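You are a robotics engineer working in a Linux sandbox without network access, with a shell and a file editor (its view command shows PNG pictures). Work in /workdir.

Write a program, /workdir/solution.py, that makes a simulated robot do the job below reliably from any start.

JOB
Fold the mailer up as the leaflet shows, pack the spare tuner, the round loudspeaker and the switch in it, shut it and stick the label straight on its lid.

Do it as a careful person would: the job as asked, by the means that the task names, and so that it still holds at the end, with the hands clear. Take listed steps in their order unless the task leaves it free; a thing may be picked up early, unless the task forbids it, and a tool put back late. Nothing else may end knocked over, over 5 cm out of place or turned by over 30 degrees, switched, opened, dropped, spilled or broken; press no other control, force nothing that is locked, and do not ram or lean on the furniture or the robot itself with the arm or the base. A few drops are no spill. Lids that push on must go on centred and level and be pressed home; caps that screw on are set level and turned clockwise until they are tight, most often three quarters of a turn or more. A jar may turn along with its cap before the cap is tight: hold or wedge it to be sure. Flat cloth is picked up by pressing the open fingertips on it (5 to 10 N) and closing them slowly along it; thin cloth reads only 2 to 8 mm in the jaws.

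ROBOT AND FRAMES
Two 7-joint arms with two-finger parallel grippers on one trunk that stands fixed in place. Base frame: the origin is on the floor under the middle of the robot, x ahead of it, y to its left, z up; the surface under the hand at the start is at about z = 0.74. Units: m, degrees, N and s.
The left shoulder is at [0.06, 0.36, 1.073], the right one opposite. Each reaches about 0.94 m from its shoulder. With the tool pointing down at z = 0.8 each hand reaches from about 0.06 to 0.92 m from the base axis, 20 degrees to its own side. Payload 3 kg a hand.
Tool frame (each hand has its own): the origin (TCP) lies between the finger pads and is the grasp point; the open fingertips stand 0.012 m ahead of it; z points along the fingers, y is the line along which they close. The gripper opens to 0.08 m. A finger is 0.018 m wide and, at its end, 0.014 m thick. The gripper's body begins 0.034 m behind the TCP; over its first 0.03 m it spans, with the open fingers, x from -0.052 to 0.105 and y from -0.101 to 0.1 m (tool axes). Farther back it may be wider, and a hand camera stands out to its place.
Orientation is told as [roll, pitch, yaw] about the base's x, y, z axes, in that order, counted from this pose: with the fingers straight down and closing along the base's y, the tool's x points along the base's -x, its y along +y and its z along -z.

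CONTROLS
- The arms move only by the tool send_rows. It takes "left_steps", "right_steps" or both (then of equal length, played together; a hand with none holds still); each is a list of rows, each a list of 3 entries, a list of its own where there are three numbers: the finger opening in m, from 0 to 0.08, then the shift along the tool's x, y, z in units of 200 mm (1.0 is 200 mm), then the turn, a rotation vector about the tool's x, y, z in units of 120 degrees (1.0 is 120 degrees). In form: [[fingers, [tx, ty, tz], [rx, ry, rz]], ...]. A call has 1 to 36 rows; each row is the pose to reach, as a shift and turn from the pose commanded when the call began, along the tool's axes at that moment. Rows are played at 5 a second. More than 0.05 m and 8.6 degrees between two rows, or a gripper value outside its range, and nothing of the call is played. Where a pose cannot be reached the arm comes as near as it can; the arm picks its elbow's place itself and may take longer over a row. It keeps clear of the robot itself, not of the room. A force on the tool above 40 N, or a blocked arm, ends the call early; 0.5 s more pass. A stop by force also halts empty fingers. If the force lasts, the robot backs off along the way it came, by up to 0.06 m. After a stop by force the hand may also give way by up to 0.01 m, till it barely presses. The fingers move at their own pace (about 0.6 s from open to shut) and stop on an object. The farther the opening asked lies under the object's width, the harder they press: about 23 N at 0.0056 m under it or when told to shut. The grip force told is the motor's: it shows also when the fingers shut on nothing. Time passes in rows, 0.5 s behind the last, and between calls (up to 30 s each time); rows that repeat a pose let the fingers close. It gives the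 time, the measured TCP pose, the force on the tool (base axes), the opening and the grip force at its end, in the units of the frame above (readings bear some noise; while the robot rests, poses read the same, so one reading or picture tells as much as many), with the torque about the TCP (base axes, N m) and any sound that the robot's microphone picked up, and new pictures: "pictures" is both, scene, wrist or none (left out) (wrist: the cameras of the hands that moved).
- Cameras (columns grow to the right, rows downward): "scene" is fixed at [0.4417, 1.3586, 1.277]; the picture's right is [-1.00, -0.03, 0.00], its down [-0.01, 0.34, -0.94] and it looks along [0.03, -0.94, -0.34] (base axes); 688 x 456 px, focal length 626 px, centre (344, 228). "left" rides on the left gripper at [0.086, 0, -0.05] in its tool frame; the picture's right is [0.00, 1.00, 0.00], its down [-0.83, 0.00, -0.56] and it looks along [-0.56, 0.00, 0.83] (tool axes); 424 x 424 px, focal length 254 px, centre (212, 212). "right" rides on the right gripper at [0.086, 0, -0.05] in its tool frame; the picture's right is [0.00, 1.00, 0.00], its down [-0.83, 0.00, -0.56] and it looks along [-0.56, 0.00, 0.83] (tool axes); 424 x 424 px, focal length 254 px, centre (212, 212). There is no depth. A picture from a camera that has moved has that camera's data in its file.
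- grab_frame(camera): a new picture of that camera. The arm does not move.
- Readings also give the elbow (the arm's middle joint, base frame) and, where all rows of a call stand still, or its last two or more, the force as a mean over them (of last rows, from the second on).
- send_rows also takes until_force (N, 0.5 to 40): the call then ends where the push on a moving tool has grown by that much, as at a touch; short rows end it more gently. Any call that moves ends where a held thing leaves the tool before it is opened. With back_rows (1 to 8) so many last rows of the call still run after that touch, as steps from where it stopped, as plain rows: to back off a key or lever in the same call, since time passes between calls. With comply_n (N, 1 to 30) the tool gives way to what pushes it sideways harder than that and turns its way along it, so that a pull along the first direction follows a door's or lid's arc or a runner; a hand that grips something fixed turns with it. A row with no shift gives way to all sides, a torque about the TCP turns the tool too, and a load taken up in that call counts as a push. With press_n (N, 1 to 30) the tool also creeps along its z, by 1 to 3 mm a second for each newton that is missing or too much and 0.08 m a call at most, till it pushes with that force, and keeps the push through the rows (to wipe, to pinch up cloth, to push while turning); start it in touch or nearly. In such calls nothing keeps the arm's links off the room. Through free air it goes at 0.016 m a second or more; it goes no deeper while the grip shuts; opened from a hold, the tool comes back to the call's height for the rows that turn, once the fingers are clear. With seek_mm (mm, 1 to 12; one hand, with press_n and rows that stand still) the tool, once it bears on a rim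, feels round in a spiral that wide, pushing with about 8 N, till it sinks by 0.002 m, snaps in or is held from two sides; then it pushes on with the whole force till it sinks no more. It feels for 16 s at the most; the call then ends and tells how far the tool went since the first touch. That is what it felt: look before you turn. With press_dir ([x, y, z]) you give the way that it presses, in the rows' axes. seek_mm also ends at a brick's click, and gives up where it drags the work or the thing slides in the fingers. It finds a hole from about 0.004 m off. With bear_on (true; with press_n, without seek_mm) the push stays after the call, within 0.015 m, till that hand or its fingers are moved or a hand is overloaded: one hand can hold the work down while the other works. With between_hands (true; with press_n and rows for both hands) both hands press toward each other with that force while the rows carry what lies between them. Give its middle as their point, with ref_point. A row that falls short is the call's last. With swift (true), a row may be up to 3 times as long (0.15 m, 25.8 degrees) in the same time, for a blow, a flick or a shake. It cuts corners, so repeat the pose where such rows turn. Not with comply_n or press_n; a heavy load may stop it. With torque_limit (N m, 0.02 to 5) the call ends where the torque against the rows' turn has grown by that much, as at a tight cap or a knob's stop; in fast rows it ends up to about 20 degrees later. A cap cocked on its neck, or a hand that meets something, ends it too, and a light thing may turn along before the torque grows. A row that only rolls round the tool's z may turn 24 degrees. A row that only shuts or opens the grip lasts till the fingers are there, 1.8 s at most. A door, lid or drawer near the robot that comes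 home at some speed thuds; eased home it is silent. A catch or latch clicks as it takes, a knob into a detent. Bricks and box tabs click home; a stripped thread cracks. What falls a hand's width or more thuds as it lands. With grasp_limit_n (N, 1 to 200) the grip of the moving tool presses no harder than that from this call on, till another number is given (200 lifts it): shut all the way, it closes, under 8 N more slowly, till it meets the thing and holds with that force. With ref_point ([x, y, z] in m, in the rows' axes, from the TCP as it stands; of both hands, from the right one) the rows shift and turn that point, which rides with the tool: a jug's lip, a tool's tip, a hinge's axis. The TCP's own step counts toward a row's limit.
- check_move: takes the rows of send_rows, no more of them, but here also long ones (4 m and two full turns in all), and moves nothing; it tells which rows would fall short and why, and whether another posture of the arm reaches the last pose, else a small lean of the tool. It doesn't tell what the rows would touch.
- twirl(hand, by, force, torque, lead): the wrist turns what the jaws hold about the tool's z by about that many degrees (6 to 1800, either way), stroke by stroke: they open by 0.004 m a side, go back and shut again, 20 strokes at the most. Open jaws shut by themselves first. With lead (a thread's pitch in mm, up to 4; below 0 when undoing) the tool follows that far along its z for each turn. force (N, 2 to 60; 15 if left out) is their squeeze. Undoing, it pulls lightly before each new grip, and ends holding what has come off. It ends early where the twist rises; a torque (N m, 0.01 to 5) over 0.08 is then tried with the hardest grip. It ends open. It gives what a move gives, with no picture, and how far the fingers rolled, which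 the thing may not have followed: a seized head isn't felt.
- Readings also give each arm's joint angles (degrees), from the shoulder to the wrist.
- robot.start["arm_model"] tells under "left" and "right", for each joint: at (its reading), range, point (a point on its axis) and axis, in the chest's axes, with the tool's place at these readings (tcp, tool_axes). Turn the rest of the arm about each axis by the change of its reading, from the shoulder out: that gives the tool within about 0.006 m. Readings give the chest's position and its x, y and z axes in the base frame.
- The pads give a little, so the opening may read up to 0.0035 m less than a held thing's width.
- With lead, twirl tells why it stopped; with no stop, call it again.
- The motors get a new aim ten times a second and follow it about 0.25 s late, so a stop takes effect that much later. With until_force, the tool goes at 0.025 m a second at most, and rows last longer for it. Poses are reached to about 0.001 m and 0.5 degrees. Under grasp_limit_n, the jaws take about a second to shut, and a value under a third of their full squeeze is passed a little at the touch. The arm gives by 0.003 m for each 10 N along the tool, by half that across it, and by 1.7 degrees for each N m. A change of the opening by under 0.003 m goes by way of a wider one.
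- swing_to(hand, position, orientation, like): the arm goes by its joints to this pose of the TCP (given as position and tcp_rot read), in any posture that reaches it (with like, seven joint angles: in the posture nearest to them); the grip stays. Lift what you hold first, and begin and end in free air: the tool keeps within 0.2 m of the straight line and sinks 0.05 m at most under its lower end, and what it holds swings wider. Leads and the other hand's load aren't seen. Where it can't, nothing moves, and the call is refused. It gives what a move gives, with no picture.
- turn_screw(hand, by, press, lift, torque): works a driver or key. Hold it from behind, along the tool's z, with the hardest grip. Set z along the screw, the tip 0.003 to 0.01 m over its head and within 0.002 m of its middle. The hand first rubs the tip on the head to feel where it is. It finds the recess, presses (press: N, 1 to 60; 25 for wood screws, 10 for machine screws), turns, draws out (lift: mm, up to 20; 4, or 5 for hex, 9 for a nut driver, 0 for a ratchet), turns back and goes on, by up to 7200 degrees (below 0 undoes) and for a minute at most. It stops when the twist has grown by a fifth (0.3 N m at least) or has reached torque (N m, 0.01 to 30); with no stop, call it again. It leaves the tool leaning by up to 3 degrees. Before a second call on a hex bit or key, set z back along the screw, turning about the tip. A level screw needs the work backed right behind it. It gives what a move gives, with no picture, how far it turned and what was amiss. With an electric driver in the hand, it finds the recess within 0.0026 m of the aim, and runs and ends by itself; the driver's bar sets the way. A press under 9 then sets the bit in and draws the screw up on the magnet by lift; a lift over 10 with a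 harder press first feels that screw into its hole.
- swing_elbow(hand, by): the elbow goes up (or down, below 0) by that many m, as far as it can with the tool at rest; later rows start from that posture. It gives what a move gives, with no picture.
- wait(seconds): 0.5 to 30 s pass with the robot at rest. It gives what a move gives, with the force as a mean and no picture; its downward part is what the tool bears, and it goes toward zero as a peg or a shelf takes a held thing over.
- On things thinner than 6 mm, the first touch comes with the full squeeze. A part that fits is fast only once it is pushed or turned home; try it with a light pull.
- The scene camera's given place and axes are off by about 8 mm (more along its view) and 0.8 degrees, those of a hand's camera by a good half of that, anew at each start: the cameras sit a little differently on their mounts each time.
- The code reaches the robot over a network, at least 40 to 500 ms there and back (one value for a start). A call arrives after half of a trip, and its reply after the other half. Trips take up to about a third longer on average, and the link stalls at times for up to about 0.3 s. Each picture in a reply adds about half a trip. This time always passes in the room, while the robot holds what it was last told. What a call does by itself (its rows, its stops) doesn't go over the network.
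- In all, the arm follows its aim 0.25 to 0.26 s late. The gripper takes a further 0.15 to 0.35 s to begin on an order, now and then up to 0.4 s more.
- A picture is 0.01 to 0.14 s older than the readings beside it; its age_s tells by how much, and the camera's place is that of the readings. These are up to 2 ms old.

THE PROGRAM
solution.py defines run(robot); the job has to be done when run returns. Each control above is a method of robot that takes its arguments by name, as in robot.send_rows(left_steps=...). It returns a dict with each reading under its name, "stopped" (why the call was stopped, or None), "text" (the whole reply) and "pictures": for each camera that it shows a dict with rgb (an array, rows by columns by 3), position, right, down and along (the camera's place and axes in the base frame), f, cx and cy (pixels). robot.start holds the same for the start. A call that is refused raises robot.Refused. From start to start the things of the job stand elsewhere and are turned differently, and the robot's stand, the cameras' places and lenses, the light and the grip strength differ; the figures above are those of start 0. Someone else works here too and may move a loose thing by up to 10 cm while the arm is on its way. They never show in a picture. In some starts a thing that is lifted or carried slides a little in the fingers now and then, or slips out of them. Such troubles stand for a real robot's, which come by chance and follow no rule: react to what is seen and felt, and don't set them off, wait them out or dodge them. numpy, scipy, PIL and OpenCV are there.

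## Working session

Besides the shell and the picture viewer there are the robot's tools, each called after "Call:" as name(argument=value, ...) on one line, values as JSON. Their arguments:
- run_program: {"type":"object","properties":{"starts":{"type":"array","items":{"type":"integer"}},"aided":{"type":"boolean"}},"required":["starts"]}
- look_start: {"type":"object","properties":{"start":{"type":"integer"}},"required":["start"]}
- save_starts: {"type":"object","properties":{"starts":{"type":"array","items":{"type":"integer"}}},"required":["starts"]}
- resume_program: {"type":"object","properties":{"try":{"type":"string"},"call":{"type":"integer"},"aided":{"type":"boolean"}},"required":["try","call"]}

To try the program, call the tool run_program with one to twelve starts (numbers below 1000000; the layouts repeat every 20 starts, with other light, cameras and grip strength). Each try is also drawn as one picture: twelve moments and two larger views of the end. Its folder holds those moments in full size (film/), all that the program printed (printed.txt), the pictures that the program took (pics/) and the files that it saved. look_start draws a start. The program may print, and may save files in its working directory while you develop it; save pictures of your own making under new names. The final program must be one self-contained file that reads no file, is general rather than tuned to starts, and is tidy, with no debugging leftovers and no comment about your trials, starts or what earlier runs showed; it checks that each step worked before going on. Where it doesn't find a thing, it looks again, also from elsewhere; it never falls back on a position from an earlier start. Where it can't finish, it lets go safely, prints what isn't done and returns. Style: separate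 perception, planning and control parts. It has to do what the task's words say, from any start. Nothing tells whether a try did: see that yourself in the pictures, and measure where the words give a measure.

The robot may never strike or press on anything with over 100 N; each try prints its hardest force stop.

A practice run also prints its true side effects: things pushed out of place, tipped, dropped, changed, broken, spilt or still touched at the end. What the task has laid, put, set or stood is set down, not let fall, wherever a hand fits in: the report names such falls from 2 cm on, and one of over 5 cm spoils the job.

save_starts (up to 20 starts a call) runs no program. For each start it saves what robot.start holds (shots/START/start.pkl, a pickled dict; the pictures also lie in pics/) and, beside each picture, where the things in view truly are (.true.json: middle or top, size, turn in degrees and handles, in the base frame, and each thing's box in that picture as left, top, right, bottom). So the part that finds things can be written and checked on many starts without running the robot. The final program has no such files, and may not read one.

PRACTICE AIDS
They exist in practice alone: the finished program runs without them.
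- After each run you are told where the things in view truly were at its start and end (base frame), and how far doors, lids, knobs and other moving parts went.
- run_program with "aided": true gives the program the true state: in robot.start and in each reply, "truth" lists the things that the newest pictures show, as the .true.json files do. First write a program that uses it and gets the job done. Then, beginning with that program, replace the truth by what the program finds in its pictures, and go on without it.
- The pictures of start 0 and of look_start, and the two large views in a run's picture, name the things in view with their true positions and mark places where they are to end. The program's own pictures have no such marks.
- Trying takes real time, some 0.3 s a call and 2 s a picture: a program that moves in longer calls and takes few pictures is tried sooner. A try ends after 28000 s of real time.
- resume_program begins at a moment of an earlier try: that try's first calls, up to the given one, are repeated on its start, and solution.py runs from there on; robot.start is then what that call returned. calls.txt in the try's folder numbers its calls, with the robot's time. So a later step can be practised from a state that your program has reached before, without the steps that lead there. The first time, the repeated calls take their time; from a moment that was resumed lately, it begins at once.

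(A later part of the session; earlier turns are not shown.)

```bash
cd /workdir; ls; wc -l src/*.py dev/*.py; cat src/geom.py
```

```text
dev
pics
runs
shots
solution.py
src
start0
view
  109 src/ctl.py
  145 src/geom.py
  152 src/plan.py
  306 src/steps.py
   11 dev/build.py
   56 dev/clear.py
   65 dev/dbg.py
   46 dev/dry.py
   19 dev/hinges.py
  116 dev/lib.py
   24 dev/maps.py
    3 dev/matplotlib_free.py
    4 dev/mk.py
   14 dev/mont.py
   22 dev/rect.py
   11 dev/summ.py
   11 dev/t1.py
   10 dev/t2.py
   33 dev/x0.py
   23 dev/x1.py
   54 dev/x2.py
   36 dev/x3.py
   47 dev/x4.py
   35 dev/x5.py
   14 dev/x6.py
   20 dev/x7.py
   19 dev/x8.py
 1405 total
import re

import cv2
import numpy as np
from scipy import ndimage, optimize
from scipy.spatial.transform import Rotation

HANDS = ('left', 'right')
SIDE = {'left': -1, 'right': 1}
OTHER = {'left': 'right', 'right': 'left'}
SHOULDER = {'left': (60.0, 360.0), 'right': (60.0, -360.0)}
FLIP = np.diag([1.0, -1.0, -1.0])


def vec(*values):
    return np.array(values, float)


def sin(degrees):
    return np.sin(np.radians(degrees))


def cos(degrees):
    return np.cos(np.radians(degrees))


def bearing(v):
    return np.degrees(np.arctan2(v[1], v[0]))


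def wrap(angle, middle=0.0, period=360.0):
    """The angle, shifted by whole periods to lie nearest to middle."""
    return (angle - middle + period / 2) % period - period / 2 + middle


def span(first, last, step):
    """Evenly spaced values from first to last, at most step apart."""
    return np.linspace(first, last, max(1, int(np.ceil(abs(last - first) / step))) + 1)


def turn(axis, degrees):
    return Rotation.from_rotvec(np.asarray(axis, float) * np.radians(degrees)).as_matrix()


def yaw_matrix(degrees):
    return turn((0, 0, 1), degrees)


def tool_axes(posture):
    """Tool axes for (azimuth of the camera's side, pitch towards that side, roll)."""
    return Rotation.from_euler('ZYX', posture, degrees=True).as_matrix() @ FLIP


def make_pose(point, posture, grip, at=(0, 0, 0)):
    """The pose [x, y, z, azimuth, pitch, roll, grip] that puts the tool's point `at` on `point`."""
    return np.r_[np.asarray(point, float) - tool_axes(posture) @ np.asarray(at, float), posture, grip]


def shifted(pose, x=0.0, y=0.0, z=0.0, grip=None):
    pose = pose + vec(x, y, z, 0, 0, 0, 0)
    if grip is not None:
        pose[..., 6] = grip
    return pose


class Frame:
    """A level frame: an origin and a yaw in the robot's base frame."""

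    def __init__(self, origin, yaw):
        self.origin, self.yaw = np.array(origin, float), float(yaw)
        self.axes = yaw_matrix(yaw)

    def to_base(self, points):
        return np.asarray(points, float) @ self.axes.T + self.origin

    def to_local(self, points):
        return (np.asarray(points, float) - self.origin) @ self.axes

    def place(self, poses):
        """Poses of this frame as poses of the base frame."""
        poses = np.array(poses, float)
        poses[..., :3] = self.to_base(poses[..., :3])
        poses[..., 3] += self.yaw
        return poses

    def local(self, pose):
        return np.r_[self.to_local(pose[:3]), pose[3] - self.yaw, pose[4:]]


# The blank lies in its own frame: origin under the middle of the base, y towards the lid.
CARD = 3.0
BASE_X, BASE_Y, WALL, EAR_X, TOP, INNER = 93.2, 53.5, 55.0, 90.0, 6.9, 52.0
LID_Y, TUCK_Y, TUCK, WING_X = 108.5, 212.0, 48.0, 82.0


def mirrored(half):
    return half + [(-x, y) for x, y in reversed(half)]


def panel_table():
    """Per panel: its parent, a point of its crease, the way it extends, and its flat outline."""
    ear = [(90, 55.3), (134.5, 55.3), (138, 59), (138, 89), (114, 104.5), (90, 106)]
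    panels = {
        'base': (None, (0, 0), (0, 1), mirrored([(93.2, -53.5), (93.2, 53.5)])),
        'front wall': ('base', (0, -53.5), (0, -1),
                       mirrored([(0, -97), (8, -100), (11, -108), (90, -108), (90, -53.5)])),
        'back wall': ('base', (0, 53.5), (0, 1), mirrored([(90, 53.5), (90, 108.5)])),
        'lid': ('back wall', (0, 108.5), (0, 1), mirrored([(82, 108.5), (82, 212)])),
        'tuck flap': ('lid', (0, 212), (0, 1),
                      mirrored([(77.5, 212), (77.5, 238), (74.5, 249), (66.5, 257), (55.5, 260)])),
    }
    for name, s in SIDE.items():
        side = {
            'front ear': ('front wall', 90, [(x, -y) for x, y in ear]),
            'back ear': ('back wall', 90, ear),
            'outer wall': ('base', 93.2, [(93.2, -54), (148.2, -54), (148.2, 54), (93.2, 54)]),
            'wall top': (name + ' outer wall', 148.2, [(148.2, -54), (155.1, -54), (155.1, 54), (148.2, 54)]),
            'inner wall': (name + ' wall top', 155.1,
                           [(155.1, -50), (207, -47.5), (207, -37), (210, -36), (210, -19), (207, -18),
                            (207, 18), (210, 19), (210, 36), (207, 37), (207, 47.5), (155.1, 50)]),
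            'lid wing': ('lid', 82, [(82, 112), (90, 113), (97, 116), (104, 122), (112, 131),
                                     (126, 154), (126, 189), (82, 205)]),
        }
        for part, (parent, crease, outline) in side.items():
            panels[f'{name} {part}'] = (parent, (s * crease, 0), (s, 0), [(s * x, y) for x, y in outline])
    return panels


PANELS = panel_table()


def panel_motion(name, angles):
    """Rotation and shift that take a panel from the flat blank to where these crease angles put it."""
    parent, crease, outward, _ = PANELS[name]
    if parent is None:
        return np.eye(3), np.zeros(3)
    rotation, shift = panel_motion(parent, angles)
    own = turn((outward[1], -outward[0], 0), angles.get(name, 0.0))
    pivot = vec(*crease, CARD / 2)
    return rotation @ own, shift + rotation @ (pivot - own @ pivot)


def panel_points(name, angles, flat):
    rotation, shift = panel_motion(name, angles)
    return np.asarray(flat, float) @ rotation.T + shift
```

```bash
cd /workdir; cat src/plan.py src/ctl.py
```

```text
class ArmModel:
    """An arm's kinematics in the base frame, from the model that the robot tells at the start."""

    def __init__(self, start, hand):
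        model, chest = start['arm_model'][hand], np.array(start['chest axes']).T
        origin = np.array(start['chest position'])
        self.hand = hand
        self.at, self.limits = np.array(model['at']), np.array(model['range'])
        self.points = 1000 * (np.array(model['point']) @ chest.T + origin)
        self.axes = np.array(model['axis']) @ chest.T
        self.tcp = 1000 * (chest @ model['tcp'] + origin)
        self.tool = chest @ np.array(model['tool_axes']).T

    def forward(self, joints):
        """For rows of joint angles: the joints' points with the TCP behind them, their axes, the tool's axes."""
        count = len(joints)
        rotation, shift, points, axes = np.tile(np.eye(3), (count, 1, 1)), np.zeros((count, 3)), [], []
        for k, (point, axis) in enumerate(zip(self.points, self.axes)):
            own = Rotation.from_rotvec(np.outer(np.radians(joints[:, k] - self.at[k]), axis)).as_matrix()
            points.append(rotation @ point + shift)
            axes.append(rotation @ axis)
            rotation = rotation @ own
            shift = points[-1] - rotation @ point
        return np.stack(points + [rotation @ self.tcp + shift], 1), np.stack(axes, 1), rotation @ self.tool

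    def approach(self, joints, pose, rounds):
        """Move by the least joint motion towards a pose, as the robot does; also gives points, Jacobians, misfits."""
        for _ in range(rounds):
            points, axes, tool = self.forward(joints)
            jacobian = np.concatenate([np.cross(axes, points[:, 7:] - points[:, :7]) / 1000, axes], 2)
            error = np.c_[(pose[:3] - points[:, 7]) / 1000,
                          Rotation.from_matrix(tool_axes(pose[3:6]) @ tool.transpose(0, 2, 1)).as_rotvec()]
            square = jacobian.transpose(0, 2, 1) @ jacobian + 1e-4 * np.eye(6)
            step = np.degrees(jacobian @ np.linalg.solve(square, error[..., None]))[..., 0]
            joints = joints + step / np.maximum(1, np.abs(step).max(1, keepdims=True) / 30)
        return joints, points, jacobian, np.linalg.norm(error, axis=1)

    def strain(self, joints, points, jacobian, misfit, other, wall_y):
        """How near each posture is to joint limits, singular poses, the other arm and the wall on the right."""
        margin = np.minimum(joints - self.limits[:, 0], self.limits[:, 1] - joints).min(1)
        weakest = np.linalg.svd(jacobian, compute_uv=False)[:, -1]
        apart = np.linalg.norm(outline_points(points)[:, :, None] - other, axis=3).min((1, 2))
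        return np.c_[np.exp(np.minimum(9, (9 - margin) / 5)), np.exp((0.05 - weakest) / 0.025),
                     np.exp((150 - apart) / 30), np.exp((wall_y + 130 - points[:, 2:7, 1].min(1)) / 20),
                     np.exp((1130 - points[:, 3, 2]) / 40), np.exp((170 + SIDE[self.hand] * points[:, 3, 1]) / 40),
                     np.abs(joints[:, 2]) / 400, 200 * misfit]

    def best_posture(self, poses, other, wall_y):
        """The joint angles at the first pose from which the arm follows all the poses most easily, and that strain."""
        random = np.random.default_rng(0)
        heading = SIDE[self.hand] * bearing(poses[0][:2] - self.points[0, :2])
        swivel = random.uniform(-50, 90, 90)
        seeds = np.c_[heading - swivel, random.uniform(-10, 45, 90), swivel, np.full(90, 130),
                      random.uniform(-140, 140, 90), random.uniform(-15, 80, 90), random.uniform(-200, 110, 90)]
        joints = start = wrap(self.approach(seeds, poses[0], 25)[0], self.limits.mean(1))
        worst = 0
        for pose in poses:
            state = self.approach(joints, pose, 3)
            joints, worst = state[0], np.maximum(worst, self.strain(*state, other, wall_y))
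        best = worst.sum(1).argmin()
        self.worst = worst[best]
        return start[best], worst[best].sum()


def outline_points(points):
    """Points along the forearm, the wrist and the hand."""
    return np.concatenate([np.linspace(points[:, a], points[:, b], 4, axis=1) for a, b in ((3, 4), (4, 6), (6, 7))], 1)


def dense(poses, step=35.0, angle=12.0):
    """The path with poses put in between, each azimuth reached the short way round."""
    out = [np.array(poses[0], float)]
    for pose in poses[1:]:
        pose = np.r_[pose[:3], wrap(pose[3], out[-1][3]), pose[4:]]
        change = pose - out[-1]
        count = int(np.ceil(max(np.linalg.norm(change[:3]) / step, np.linalg.norm(change[3:6]) / angle, 1e-6)))
        out.extend(np.linspace(out[-1], pose, count + 1)[1:])
    return np.array(out)


def raised(pose, height):
    return np.r_[pose[:2], max(pose[2], height), pose[3:]]


def on_side(side, poses):
    """Poses that were planned for the mailer's right, for the given side."""
    poses = np.array(poses, float)
    if side == 'left':
        poses[..., [0, 5]] *= -1
        poses[..., 3] = 180 - poses[..., 3]
    return poses


def ear_pose(wall, angle, gap=0.0):
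    """One finger of the open hand stands behind the right ear of a wall, the ear being at this angle."""
    way = -1 if wall == 'front' else 1
    along, push = vec(cos(angle), -way * sin(angle)), vec(-sin(angle), -way * cos(angle))
    if wall == 'front':
        hinge, posture, height = vec(EAR_X, -BASE_Y), (-90, 0, 0), 26
    else:
        hinge = vec(EAR_X, BASE_Y + np.interp(angle, (0, 40, 90, 160), (6, 0, 0, 8)))
        posture = [np.interp(angle, (0, 20, 80, 160), values)
                   for values in ((-32, -45, -90, -85), (24, 22, 18, 24), (0, 0, 0, 6))]
        height = np.interp(angle, (0, 90), (26, 30))
    radius = np.interp(angle, (0, 45, 90, 135), (39, 35, 34, 37))
    middle = hinge + radius * along - (gap + CARD / 2 + np.abs(push) @ (8.0, 8.6)) * push
    return make_pose((*middle, height), posture, 80, (0, 47, 6))


def rolled(pose, angle):
    """A pose whose camera side faces right, rolled with the box about the right crease."""
    crease = vec(BASE_X, 0, CARD / 2)
    return np.r_[crease + turn((0, 1, 0), angle) @ (pose[:3] - crease), pose[3], pose[4] + angle, pose[5:]]


def flap_pose(angle, gap=0.0):
    """The shut fingers stand behind the rim of the right flap, the flap being at this angle."""
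    rim = arc_point((BASE_X, 0), (1, 0), angle, 114, CARD / 2)
    return make_pose(rim, (-90, 0, 0), 0, (0, 14 + gap, TIP - 11))


def roll_pose(angle, grip, pitch=0.0):
    """The inner finger has pushed the right inner wall over by this angle; the outer one stands outside."""
    crease = vec(BASE_X - TOP * sin(angle / 2), 0, CARD / 2 + WALL + TOP * cos(angle / 2))
    along, outside = vec(-sin(angle), 0, cos(angle)), vec(cos(angle), 0, sin(angle))
    point = crease + 42 * along + outside * CARD / 2
    return make_pose(point, (-90, pitch, 0), grip, (0, grip / 2 + np.interp(angle, (80, 100), (13, 1)), TIP))


# Per part: width in the jaws, length, height; the jaws hold it so far from its middle and so high over its bottom.
PARTS = {
    'loudspeaker': dict(width=50, length=50, height=22, offset=0, over=10, place=(5, 8), posture=(-90, 12, 0)),
    'tuner': dict(width=40, length=71, height=15, offset=26, over=5, place=(-46.5, 0), posture=(-90, 0, -14)),
    'switch': dict(width=30, length=54, height=19, offset=18, over=6, place=(52.5, -8), posture=(-90, 0, 14)),
}


def part_pick(part, foot, azimuth):
    """The open jaws stand round a part whose bottom has its middle at `foot`."""
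    point = foot + part['offset'] * vec(cos(azimuth), sin(azimuth), 0) + (0, 0, part['over'])
    return make_pose(point, (azimuth, part['posture'][1], 0), min(80, part['width'] + 26), (0, 0, TIP))


def part_place(part):
    """The held part meets the mailer's floor; at a side it leans, to keep the finger off the wall."""
    (x, y), posture = part['place'], part['posture']
    if not posture[2]:
        return raised(make_pose((x, y, CARD + part['over']), posture, 0, (0, 0, TIP)), 28.5)
    inward = np.sign(x) * part['width'] / 2
    return make_pose((x - inward, y - part['offset'], CARD + 0.5), posture, 0, (0, inward, TIP + part['over']))


class Trouble(Exception):
    """A step didn't go as it should."""


def wrist_middle(hand, point):
    """The azimuth in the middle of what the wrist can turn to, with the tool at this point."""
    return bearing(np.asarray(point[:2]) - SHOULDER[hand]) + (225.0 if hand == 'right' else 135.0)


class Arms:
    """Drives both arms along paths of poses in the base frame and keeps track of their aims."""

    def __init__(self, robot):
        self.robot = robot
        self.reading = robot.start
        self.clicks = 0
        self.aim = {}
        for hand in HANDS:
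            self.aim[hand] = self.pose(hand)

    def note(self, reply):
        if 'left_position' in reply:
            self.reading = reply
        self.clicks += str(reply.get('heard', '')).count('click')
        return reply

    def pose(self, hand):
        """The measured pose."""
        point = vec(*self.reading[hand + '_position']) * 1000
        level = Rotation.from_euler('xyz', self.reading[hand + '_tcp_rot'], degrees=True)
        posture = (level * Rotation.from_euler('z', 180, degrees=True)).as_euler('ZYX', degrees=True)
        known = hand in self.aim
        posture[0] = wrap(posture[0], self.aim[hand][3] if known else wrist_middle(hand, point))
        return np.r_[point, posture, self.aim[hand][6] if known else min(80.0, self.opening(hand))]

    def opening(self, hand):
        return self.reading[hand + '_gripper_width'] * 1000

    def force(self, hand):
        return vec(*self.reading.get(hand + '_mean force', self.reading[hand + '_ft_force']))

    def rows(self, paths, speed, spin):
        """Each hand's poses at five a second; the hands pass their waypoints together."""
        now = {hand: self.aim[hand] for hand in paths}
        rows = {hand: [] for hand in paths}
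        for k in range(max(len(path) for path in paths.values())):
            goal, count = {}, 1
            for hand, path in paths.items():
                goal[hand] = path[min(k, len(path) - 1)].copy()
                goal[hand][3] = wrap(goal[hand][3], now[hand][3])
                step = goal[hand] - now[hand]
                seconds = max(np.linalg.norm(step[:3]) / speed, np.linalg.norm(step[3:6]) / spin)
                count = max(count, int(np.ceil(5 * seconds - 1e-6)))
            for hand in paths:
                part = np.linspace(now[hand], goal[hand], count + 1)[1:]
                part[:, 6] = goal[hand][6]
                rows[hand].extend(part)
            now = goal
        return rows

    def steps(self, hand, rows):
        start, axes = self.aim[hand][:3], tool_axes(self.aim[hand][3:6])
        return [[float(row[6]) / 1000, (axes.T @ (row[:3] - start) / 200).tolist(),
                 (Rotation.from_matrix(axes.T @ tool_axes(row[3:6])).as_rotvec(degrees=True) / 120).tolist()]
                for row in rows]

    def move(self, paths, speed=200.0, spin=35.0, rest=0, **options):
        """Play the hands' paths together; tell why the move was stopped, or None."""
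        paths = {hand: np.atleast_2d(np.array(path, float)) for hand, path in paths.items()}
        rows = {hand: part + part[-1:] * rest for hand, part in self.rows(paths, speed, spin).items()}
        total, done = len(next(iter(rows.values()))), 0
        while done < total:
            count = min(36, total - done)
            while any(np.abs(part[done + count - 1] - self.aim[hand])[3:6].sum() > 160 for hand, part in rows.items()):
                count -= 1
            steps = {hand + '_steps': self.steps(hand, part[done:done + count]) for hand, part in rows.items()}
            reply = self.note(self.robot.send_rows(**steps, **options))
            stopped = reply['stopped'] or next((key for key in reply if 'out of reach' in key), None)
            slack = re.search(r'row (\d+).*left the tool', stopped or '')
            done += min(count, int(slack[1])) if slack else count
            for hand, part in rows.items():
                self.aim[hand] = part[done - 1].copy()
                if stopped:
                    self.aim[hand] = self.pose(hand)
            if stopped and not slack:
                return stopped
        return None

    def wait(self, seconds):
        for part in np.diff(span(0, seconds, 30)):
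            self.note(self.robot.wait(seconds=float(part)))

    def look(self, camera):
        return self.note(self.robot.grab_frame(camera=camera))['pictures'][camera]

    def joints(self, hand):
        return np.array(self.reading[hand + '_joint angles'])

    def swing(self, hand, pose, joints):
        """Go by the joints to a pose, in the posture nearest to these angles."""
        level = Rotation.from_euler('ZYX', pose[3:6], degrees=True) * Rotation.from_euler('z', 180, degrees=True)
        reply = self.note(self.robot.swing_to(hand=hand, position=(pose[:3] / 1000).tolist(), like=joints.tolist(),
                                              orientation=level.as_euler('xyz', degrees=True).tolist()))
        self.aim[hand] = np.r_[pose[:6], self.aim[hand][6]]
        if reply['stopped']:
            self.aim[hand] = self.pose(hand)
        return reply['stopped']
```

```bash
cd /workdir; cat src/steps.py dev/t1.py dev/dbg.py dev/build.py dev/last.sh dev/mk.py
```

```text
TIP = 12.3
FINGER_X = 8.6
HIGH = 285.0
BACK_CHAIN = TUCK_Y + TUCK - BASE_Y


def press_pose(x, y, posture, grip, z=CARD):
    """The fingertips stand over this place, their lowest corner at this height."""
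    droop = np.abs(tool_axes(posture)[2, :2]) @ (FINGER_X - 1, grip / 2 + 13)
    return make_pose((x, y, z + droop), posture, grip, (0, 0, TIP))


def arc_point(crease, outward, angle, radius, under):
    """A point of a panel that stands at this angle, `under` below the middle of the card."""
    reach = radius * cos(angle) + under * sin(angle)
    return vec(crease[0] + outward[0] * reach, crease[1] + outward[1] * reach,
               CARD / 2 + radius * sin(angle) - under * cos(angle))


def push_pose(crease, outward, length, angle, posture, grip, gap=0.0, depth=9.0):
    """The fingers' narrow side pushes a panel from behind: at its rim while it is low, then on its face."""
    axes = tool_axes(posture)
    face = -np.sign(axes[:2, 0] @ outward)
    slope = bearing((-axes[:2, 2] @ outward, -axes[2, 2]))
    if angle <= slope:
        point, at = arc_point(crease, outward, angle, length, CARD / 2), (face * (FINGER_X + gap), 0, TIP - depth)
    else:
        point, at = arc_point(crease, outward, angle, length - depth, CARD / 2 + gap), (face * FINGER_X, 0, TIP)
    return make_pose(point, posture, grip, at)


class Job:
    def __init__(self, robot):
        self.arms = Arms(robot)
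        self.box = None
        self.angles = {}
        self.models = {hand: ArmModel(robot.start, hand) for hand in HANDS}
        self.wall_y = -670

    def here(self, hand):
        return self.box.local(self.arms.aim[hand])

    def go(self, paths, **options):
        """Move along paths given in the mailer's frame."""
        stopped = self.arms.move({hand: self.box.place(path) for hand, path in paths.items()}, **options)
        if stopped and 'until_force' not in options:
            raise Trouble(stopped)
        return stopped

    def force(self, hand):
        return self.box.axes.T @ self.arms.force(hand)

    def best_posture(self, hand, poses):
        other = OTHER[hand]
        beside = outline_points(self.models[other].forward(self.arms.joints(other)[None])[0])[0]
        return self.models[hand].best_posture(dense(poses), beside, self.wall_y)

    def enter(self, hand, path, then=()):
        """Come down on the path's first pose from high above, in a posture that can follow all of the path."""
        above = raised(path[0], HIGH)
        self.go({hand: shifted(raised(self.here(hand), HIGH))})
        joints, strain = self.best_posture(hand, [*self.box.place([above, *path]), *then])
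        self.planned(hand, joints, strain)
        stopped = self.arms.swing(hand, self.box.place(above), joints)
        if stopped:
            raise Trouble(stopped)
        self.go({hand: [shifted(raised(path[0], path[0][2] + 25)), path[0]]})

    def hop(self, hand, goal, height):
        self.go({hand: [raised(self.here(hand), height), raised(goal, height), goal]})

    def park(self, hand):
        """Draw the hand straight up, then out to its own side."""
        top = raised(self.here(hand), HIGH)
        self.go({hand: top})
        goal = self.box.local(vec(400, self.box.origin[1] * 0.4 - SIDE[hand] * 300, 740 + HIGH, 180, 0, 0, top[6]))
        joints, strain = self.best_posture(hand, self.box.place([goal]))
        self.arms.swing(hand, self.box.place(goal), joints)

    def press(self, hand, pose, newtons=20.0):
        """Set the fingertips down from just above and bear on the card."""
        self.go({hand: shifted(pose, z=-5)}, speed=7, rest=2)
        missing = newtons - self.force(hand)[2]
        self.go({hand: shifted(self.here(hand), z=-np.clip(0.4 * missing, -3, 6))}, speed=7, rest=2)
        self.report('pressed', hand)

    def lift(self, hand, by=30.0):
        self.go({hand: shifted(self.here(hand), z=by)})

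    def raise_front_wall(self):
        lifter = 'right' if self.box.axes[1, 1] > 0 else 'left'
        holder = OTHER[lifter]
        crease, outward, posture = (0, -BASE_Y), vec(0, -1), (-90, 0, 0)

        def prise(angle, radius):
            return make_pose(arc_point(crease, outward, angle, radius, 1.5), posture, 50, (-FINGER_X, 0, TIP))

        def push(angle, gap):
            return push_pose(crease, outward, 54.5, angle, posture, 50, gap)

        hold = press_pose(0, 26, (90, 15, 0), 80)
        self.park(lifter)
        self.enter(holder, [shifted(hold, z=6), shifted(hold, y=104)])
        self.enter(lifter, [shifted(prise(0, 59), z=6), push(45, 0)])
        self.press(holder, hold, 26)
        self.go({lifter: shifted(prise(0, 59), z=-0.3)}, speed=6)
        self.go({lifter: shifted(prise(0, 50), z=-0.2)}, speed=5, rest=2)
        for _ in range(4):
            self.report('edge', lifter)
            missing = 17 + self.force(lifter)[1]
            if missing < 1.5:
                break
            self.go({lifter: shifted(self.here(lifter), y=min(0.5 * missing, 4))}, speed=5, rest=2)
        rim = self.box.local(self.arms.pose(lifter))[1] + FINGER_X
        radius = rim + 54.5 - self.here(lifter)[1] - FINGER_X
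        crease = (0, rim + 54.5)
        self.go({lifter: [prise(angle, radius) for angle in span(3, 45, 3)]})
        self.report('prised', lifter)
        self.go({lifter: [prise(36, 53), prise(26, 57), prise(15, 62)]}, speed=40)
        self.report('released', lifter)
        hold = press_pose(0, 130, (90, 8, 0), 80)
        self.hop(holder, shifted(hold, z=6), 35)
        self.press(holder, hold)
        crease = (0, -BASE_Y)
        self.enter(lifter, [push(14, 8), *[push(angle, 0) for angle in (45, 90, 140)]])
        self.go({lifter: [push(14, 4), push(14, -2)]}, speed=20)
        self.go({lifter: [push(angle, -2) for angle in span(14, 140, 8)]}, speed=80, rest=2)
        self.report('over', lifter)
        self.arms.wait(30)
        self.report('held', lifter)
        self.go({lifter: [push(angle, 1) for angle in span(140, 70, 8)]}, speed=80)
        self.report('back', lifter)
        self.angles['front wall'] = 82
        self.go({lifter: shifted(self.here(lifter), z=70), holder: shifted(self.here(holder), z=110)})

    def take_front_wall(self, hand, x, lean=0.0, frames=(), then=()):
        pose = on_side(hand, make_pose((x, -BASE_Y, 42), (0, lean, 0), 44))
        self.enter(hand, [shifted(pose, z=35), pose], [*[frame.place(pose) for frame in frames], *then])
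        self.go({hand: pose}, speed=80)
        self.go({hand: shifted(pose, grip=0)}, rest=3)
        self.report('gripped', hand)

    def drag(self, hand, frames):
        held = self.here(hand)
        stopped = self.arms.move({hand: [frame.place(held) for frame in frames]}, speed=80, spin=20)
        self.box = frames[-1]
        self.report('dragged', hand)

    def relocate(self):
        self.park('left')
        self.park('right')
        goal = Frame((390, -70, 740), -90)
        frames = [Frame(self.box.origin + (goal.origin - self.box.origin) * t,
                        self.box.yaw + wrap(goal.yaw - self.box.yaw) * t) for t in np.linspace(0, 1, 10)]
        self.take_front_wall('left', 72, 0, frames)
        self.drag('left', frames)

    def crease_back_wall(self):
        x = self.here('left')[0]
        hold = press_pose(68, 76, (83, 14, 15), 0)
        self.enter('right', [shifted(hold, z=6)])
        self.press('right', hold)

        def carried(angle):
            return make_pose(arc_point((x, BASE_Y), (0, -1), angle, 2 * BASE_Y, 0), (180, 0, angle / 4), 0, (0, 0, 40.5))

        for top in (45, 55):
            self.go({'left': [carried(angle) for angle in span(0, top, 5)]}, speed=60, rest=2)
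            self.report('base up', 'left', 'scene')
            self.arms.wait(10)
            self.go({'left': [carried(angle) for angle in span(top, 25, 5)]}, speed=60, rest=2)
            self.report('base half', 'left')
            self.lift('right', 70)
            self.go({'left': [carried(angle) for angle in span(25, 0, 5)]}, speed=60, rest=2)
            self.report('base down', 'left', 'scene')
            break
        self.angles['back wall'] = 19
        self.let_go('left')

    def raise_back_wall(self):
        def push(angle, gap, depth=12):
            return push_pose((10, BASE_Y), vec(0, 1), BACK_CHAIN, angle, (-90, -25, 0), 50, gap, depth)

        hold = press_pose(-192, 0, (180, 5, 0), 50)
        self.enter('left', [shifted(hold, z=6)])
        self.enter('right', [push(12, 25), *[push(angle, 0) for angle in span(12, 146, 20)]])
        self.press('left', hold)
        self.go({'right': [push(12, 0), push(20, 0), push(30, 0)]}, speed=30, rest=2)
        self.report('30', 'right', 'scene')
        for a, b in ((30, 60), (60, 100), (100, 146)):
            self.go({'right': [push(angle, 0) for angle in span(a, b, 5)]}, speed=100, rest=2)
            self.report(b, 'right', 'scene')
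        self.arms.wait(30)
        self.report('held', 'right')
        self.go({'right': [push(angle, 0) for angle in span(146, 70, 5)]}, speed=100, rest=2)
        self.report('back', 'right', 'scene')
        self.angles['back wall'] = 80
        self.go({'right': shifted(self.here('right'), y=15, z=20)})
        self.park('right')

    def let_go(self, hand):
        self.go({hand: shifted(self.here(hand), grip=40)}, rest=2)
        self.go({hand: shifted(self.here(hand), y=-8, z=60)})

    def fold_ears(self, side):
        anchor = OTHER[side]
        self.park(side)
        frames = [Frame((505, -5 if side == 'right' else -120, 740), -90)]
        self.take_front_wall(anchor, 72, 15, frames)
        self.drag(anchor, frames)
        self.go({anchor: shifted(self.here(anchor), z=-2)}, speed=10)
        for wall in ('front', 'back'):
            def at(angle, gap=0.0):
                return on_side(side, ear_pose(wall, angle, gap))

            start = at(0, 16 if wall == 'back' else 10)
            outside = shifted(start, x=SIDE[side] * (35 if wall == 'back' else 0), z=45)
            self.enter(side, [outside, start, *[at(angle) for angle in span(0, 160, 20)]])
            self.go({side: [shifted(outside, z=-45), start]}, speed=80)
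            self.report('at ' + wall, side, side)
            for a, b in ((0, 45), (45, 90), (90, 130), (130, 160)):
                self.go({side: [at(angle) for angle in span(a, b, 8)]}, speed=70, rest=2)
                self.report(b, side + ' ' + anchor)
            self.arms.wait(8)
            self.report('held', side, 'scene ' + side)
            self.go({side: [at(angle, 2) for angle in span(160, 75, 10)] + [at(75, 25)]}, speed=70)
            self.report('back', side, side)
            self.angles[f'{side} {wall} ear'] = 90
        self.let_go(anchor)
        self.report('ears', None, 'scene')

    def crease_side(self, side):
        self.park(OTHER[side])
        frames = [Frame((505, -30 if side == 'right' else -120, 740), -90)]
        held = make_pose((62, -BASE_Y, 42), (0, -14, 0), 0)
        path = on_side(side, [shifted(rolled(held, angle), z=1) for angle in span(0, 52, 6)])
        self.take_front_wall(side, 62, -14, frames, frames[-1].place(path))
        self.drag(side, frames)
        self.go({side: path}, speed=60, spin=20, rest=2)
        self.report('rolled', side)
        self.arms.wait(10)
        self.go({side: [*path[::-1], on_side(side, held)]}, speed=60, spin=20, rest=2)
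        self.report('level', side, 'scene')
        self.angles[side + ' outer wall'] = 24
        self.let_go(side)

    def roll(self, side, stages, pitch=0.0):
        self.go({side: on_side(side, [roll_pose(*stage, pitch) for stage in stages])}, speed=40, rest=2)
        self.report(stages[-1], side + ' ' + OTHER[side])

    def roll_side(self, side):
        anchor = OTHER[side]
        self.park(side)
        self.take_front_wall(anchor, 72 if side == 'right' else 66, 24)
        self.go({anchor: shifted(self.here(anchor), z=-3)}, speed=10)
        rise = on_side(side, [flap_pose(angle) for angle in span(18, 90, 8)])
        start = on_side(side, flap_pose(18, 12))
        self.enter(side, [start, *rise, on_side(side, roll_pose(120, 50))])
        self.go({side: rise}, speed=60, rest=2)
        self.report('90', side + ' ' + anchor, 'scene')
        self.roll(side, [(10, 12), (25, 30), (40, 45), (55, 60), (70, 70), (85, 70)])
        self.arms.wait(6)
        self.roll(side, [(95, 70), (105, 66), (112, 50), (125, 44), (132, 40)])
        if side == 'right':
            self.arms.wait(4)
            self.roll(side, [(125, 44), (113, 49)])

    def lock_side(self, side):
        anchor = OTHER[side]

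        def push(angle, gap=0):
            rim = arc_point((-50, BASE_Y), (0, 1), angle, BACK_CHAIN, CARD / 2 + gap)
            return on_side(side, make_pose(rim, (180, 15, 0), 0, (0, -14, TIP - 14)))

        def pinch(grip, z, **options):
            self.go({side: on_side(side, make_pose((BASE_X - 3.5, -2, z), (-90, 4, 12), grip))}, speed=12, rest=4, **options)
            self.report((grip, z), side)

        self.let_go(anchor)
        if side == 'left':
            self.park(anchor)
        else:
            self.enter(anchor, [push(68, 25), push(80), push(90)])
            self.go({anchor: [push(angle) for angle in span(68, 90, 5)]}, speed=40, rest=2)
            self.report('90', side + ' ' + anchor)
        self.roll(side, [(135, 40), (143, 34)], 4)
        DIG[0] = 1
        for grips in ((31, 28), (24, 20), (16, 12)):
            self.go({side: on_side(side, [make_pose((BASE_X + 2, -2, 41), (-90, 4, 12), grip, (0, -grip / 2, -7)) for grip in grips])}, speed=8, spin=15, rest=3)
            self.report(grips, side)
        pinch(0, 32, grasp_limit_n=16)
        pinch(0, 29, grasp_limit_n=5)
        pinch(0, 24)
        pinch(0, 21)
        pinch(0, 18)
        self.go({side: shifted(self.here(side), grip=24)}, rest=3, grasp_limit_n=200)
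        self.report(('opened', self.arms.clicks), side)
        self.lift(side, 60)
        self.report('open', side + ' ' + anchor, side)
        self.angles.update({side + ' outer wall': 90, side + ' wall top': 90, side + ' inner wall': 90, 'back wall': 84})
        if side == 'right':
            self.go({anchor: shifted(self.here(anchor), y=40, z=20)})
        self.report('free', side + ' ' + anchor, 'scene')
        self.box = true_box(); DIG[0] = 0
STEPS = [('raise_front_wall',), ('relocate',), ('crease_back_wall',), ('raise_back_wall',), ('fold_ears', 'right'), ('fold_ears', 'left'), ('crease_side', 'right'), ('roll_side', 'right'), ('lock_side', 'right'), ('crease_side', 'left'), ('roll_side', 'left'), ('lock_side', 'left')]
def run(robot):
    job = begin(robot)
    names = ['_'.join(s) for s in STEPS] + ['end']
    try:
        for s in STEPS[names.index(STATE['name']) if STATE else 0:]:
            mark(job, '_'.join(s))
            getattr(job, s[0])(*s[1:])
        mark(job, 'end')
    except Trouble as e:
        log('TROUBLE', e); job.report('trouble', 'left right', 'scene left right')


import json
np.set_printoptions(precision=1, suppress=True, linewidth=200)
def log(*a):
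    with open('log.txt', 'a') as f: print(*a, file=f)
DIG = [0]; TRUTH = {}; CALL = [CALL0]; SEEN = {}
_note = Arms.note
def note(self, r):
    CALL[0] += 1
    extra = [l for l in r['text'].split('\n') if not (l.split(':')[0].replace('left_', '').replace('right_', '') in ('clock', 'position', 'tcp_rot', 'ft_force', 'mean force', 'moment', 'gripper_width', 'gripper_force', 'joint angles', 'elbow', 'chest position', 'chest axes', 'taken', 'stops so far', 'still pressing with') or 'joints allow' in l)]
    if extra: log('  #', CALL[0], ' | '.join(extra)[:300])
    for t in r.get('truth') or []: TRUTH[t['name']] = t; SEEN[t['name']] = CALL[0]
    return _note(self, r)
Arms.note = note
def ang(n): return TRUTH.get('mailer ' + n, {}).get('now')
def angles(names=None):
    out = []
    for n, t in sorted(TRUTH.items()):
        if 'now' in t and abs(t['now']) > 2.5 and (SEEN[n] == CALL[0] or not DIG[0]):
            w = n.split()[1:]
            out.append(''.join(x[0] for x in w) + ('' if SEEN[n] == CALL[0] else '?') + f"={t['now']:.{DIG[0]}f}")
    return ' '.join(out)
def true_box():
    A = [(0, 0)]; B = [TRUTH['mailer']['centre'][:2]]
    piv = {'front wall': (0, -53.5), 'back wall': (0, 53.5), 'left outer wall': (-93.2, 0), 'right outer wall': (93.2, 0)}
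    cur = {n[7:]: t['now'] for n, t in TRUTH.items() if 'now' in t and n.startswith('mailer ')}
    for sd, sg in SIDE.items():
        piv.update({sd + ' back ear': (sg * 90, 81.8), sd + ' front ear': (sg * 90, -81.8), sd + ' inner wall': (sg * 155.1, 0), sd + ' wall top': (sg * 148.2, 0), sd + ' lid wing': (sg * 82, 158.7)})
    piv.update({'lid': (0, 108.5), 'tuck flap': (0, 212)})
    for n, p in piv.items():
        if SEEN.get('mailer ' + n) == SEEN['mailer']:
            q = n; ok = True
            while PANELS[q][0] != 'base':
                q = PANELS[q][0]; ok &= SEEN.get('mailer ' + q) == SEEN['mailer']
            if ok: A.append(panel_points(n, cur, (*p, 1.5))[:2]); B.append(TRUTH['mailer ' + n]['pivot'][:2])
    A = np.array(A); B = np.array(B) * 1000; a = A - A.mean(0); b = B - B.mean(0)
    yaw = np.degrees(np.arctan2((a[:, 0] * b[:, 1] - a[:, 1] * b[:, 0]).sum(), (a * b).sum())) if len(A) > 3 else TRUTH['mailer']['yaw']
    o = B.mean(0) - yaw_matrix(yaw)[:2, :2] @ A.mean(0)
    return Frame((*o, 740), yaw)
def report(self, tag, hand=None, picture=None):
    if picture:
        for p in picture.split(): self.arms.look(p)
    s = f'[{CALL[0]}] {tag}'
    for h in (hand or '').split():
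        s += f' {h[0]}:{self.box.local(self.arms.pose(h))[:3]} F{self.force(h)} g{self.arms.opening(h):.1f}' + (f" M{1000 * self.box.axes.T @ self.arms.reading[h + '_moment']} G{self.arms.reading[h + '_gripper_force']}" if DIG[0] else '')
    if 'mailer' in TRUTH:
        t = true_box(); d = self.box.to_local(t.origin)
        s += f" | d({d[0]:.1f},{d[1]:.1f},{wrap(t.yaw - self.box.yaw):.1f}) z{TRUTH['mailer']['centre'][2] * 1000 - 741.5:.0f} t{TRUTH['mailer'].get('tilt')} " + angles()
    log(s)
Job.report = report
def mark(job, name):
    st = dict(name=name, call=CALL[0], aim={h: job.arms.aim[h].tolist() for h in HANDS}, box=[job.box.origin.tolist(), job.box.yaw], truth=TRUTH, angles=job.angles)
    with open('marks.txt', 'a') as f: print(json.dumps(st), file=f)
    log('==', name, 'call', CALL[0])
def begin(robot):
    job = Job(robot)
    if STATE:
        TRUTH.update(STATE['truth']); SEEN.update({n: -1 for n in TRUTH})
        job.arms.aim = {h: np.array(v) for h, v in STATE['aim'].items()}; job.box = Frame(*STATE['box']); job.angles = STATE.get('angles') or {'front wall': 82, 'back wall': 19}
    for t in robot.start.get('truth') or []: TRUTH[t['name']] = t; SEEN[t['name']] = CALL[0]
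    if not STATE and TRUTH: job.box = true_box()
    return job
def planned(self, hand, joints, strain): log('   posture', hand, joints.round(), 'strain %.1f' % strain, self.models[hand].worst)
Job.planned = planned
import sys,json,glob
# build.py tail.py [run mark]
tail=sys.argv[1]; st=None; c0=0
if len(sys.argv)>2:
    d=glob.glob(f'/workdir/runs/{int(sys.argv[2]):03d}_*')[0]
    st=[json.loads(l) for l in open(d+'/marks.txt') if json.loads(l)['name']==sys.argv[3]][-1]; c0=st['call']
    print('resume',d.replace('/workdir/',''),c0)
import os
parts=[open(f'/workdir/src/{n}.py').read() for n in('geom','percep','plan','ctl','steps') if os.path.exists(f'/workdir/src/{n}.py')]
src=''.join(parts)+f'\nSTATE={st!r}\nCALL0={c0}\n'+open('/workdir/dev/dbg.py').read()+open(tail).read()
compile(src,'s','exec'); open('/workdir/solution.py','w').write(src)
d=$(ls -d /workdir/runs/* | tail -${1:-1}); for x in $d; do echo $x; cat $x/log.txt; done
import sys,glob,json
# rename the 'end' mark of a run
d=glob.glob(f'/workdir/runs/{int(sys.argv[1]):03d}_*')[0]+'/marks.txt'
L=[json.loads(l) for l in open(d)]; L.append(dict(L[-1],name=sys.argv[2])); open(d,'w').write(''.join(json.dumps(l)+'\n' for l in L))
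```

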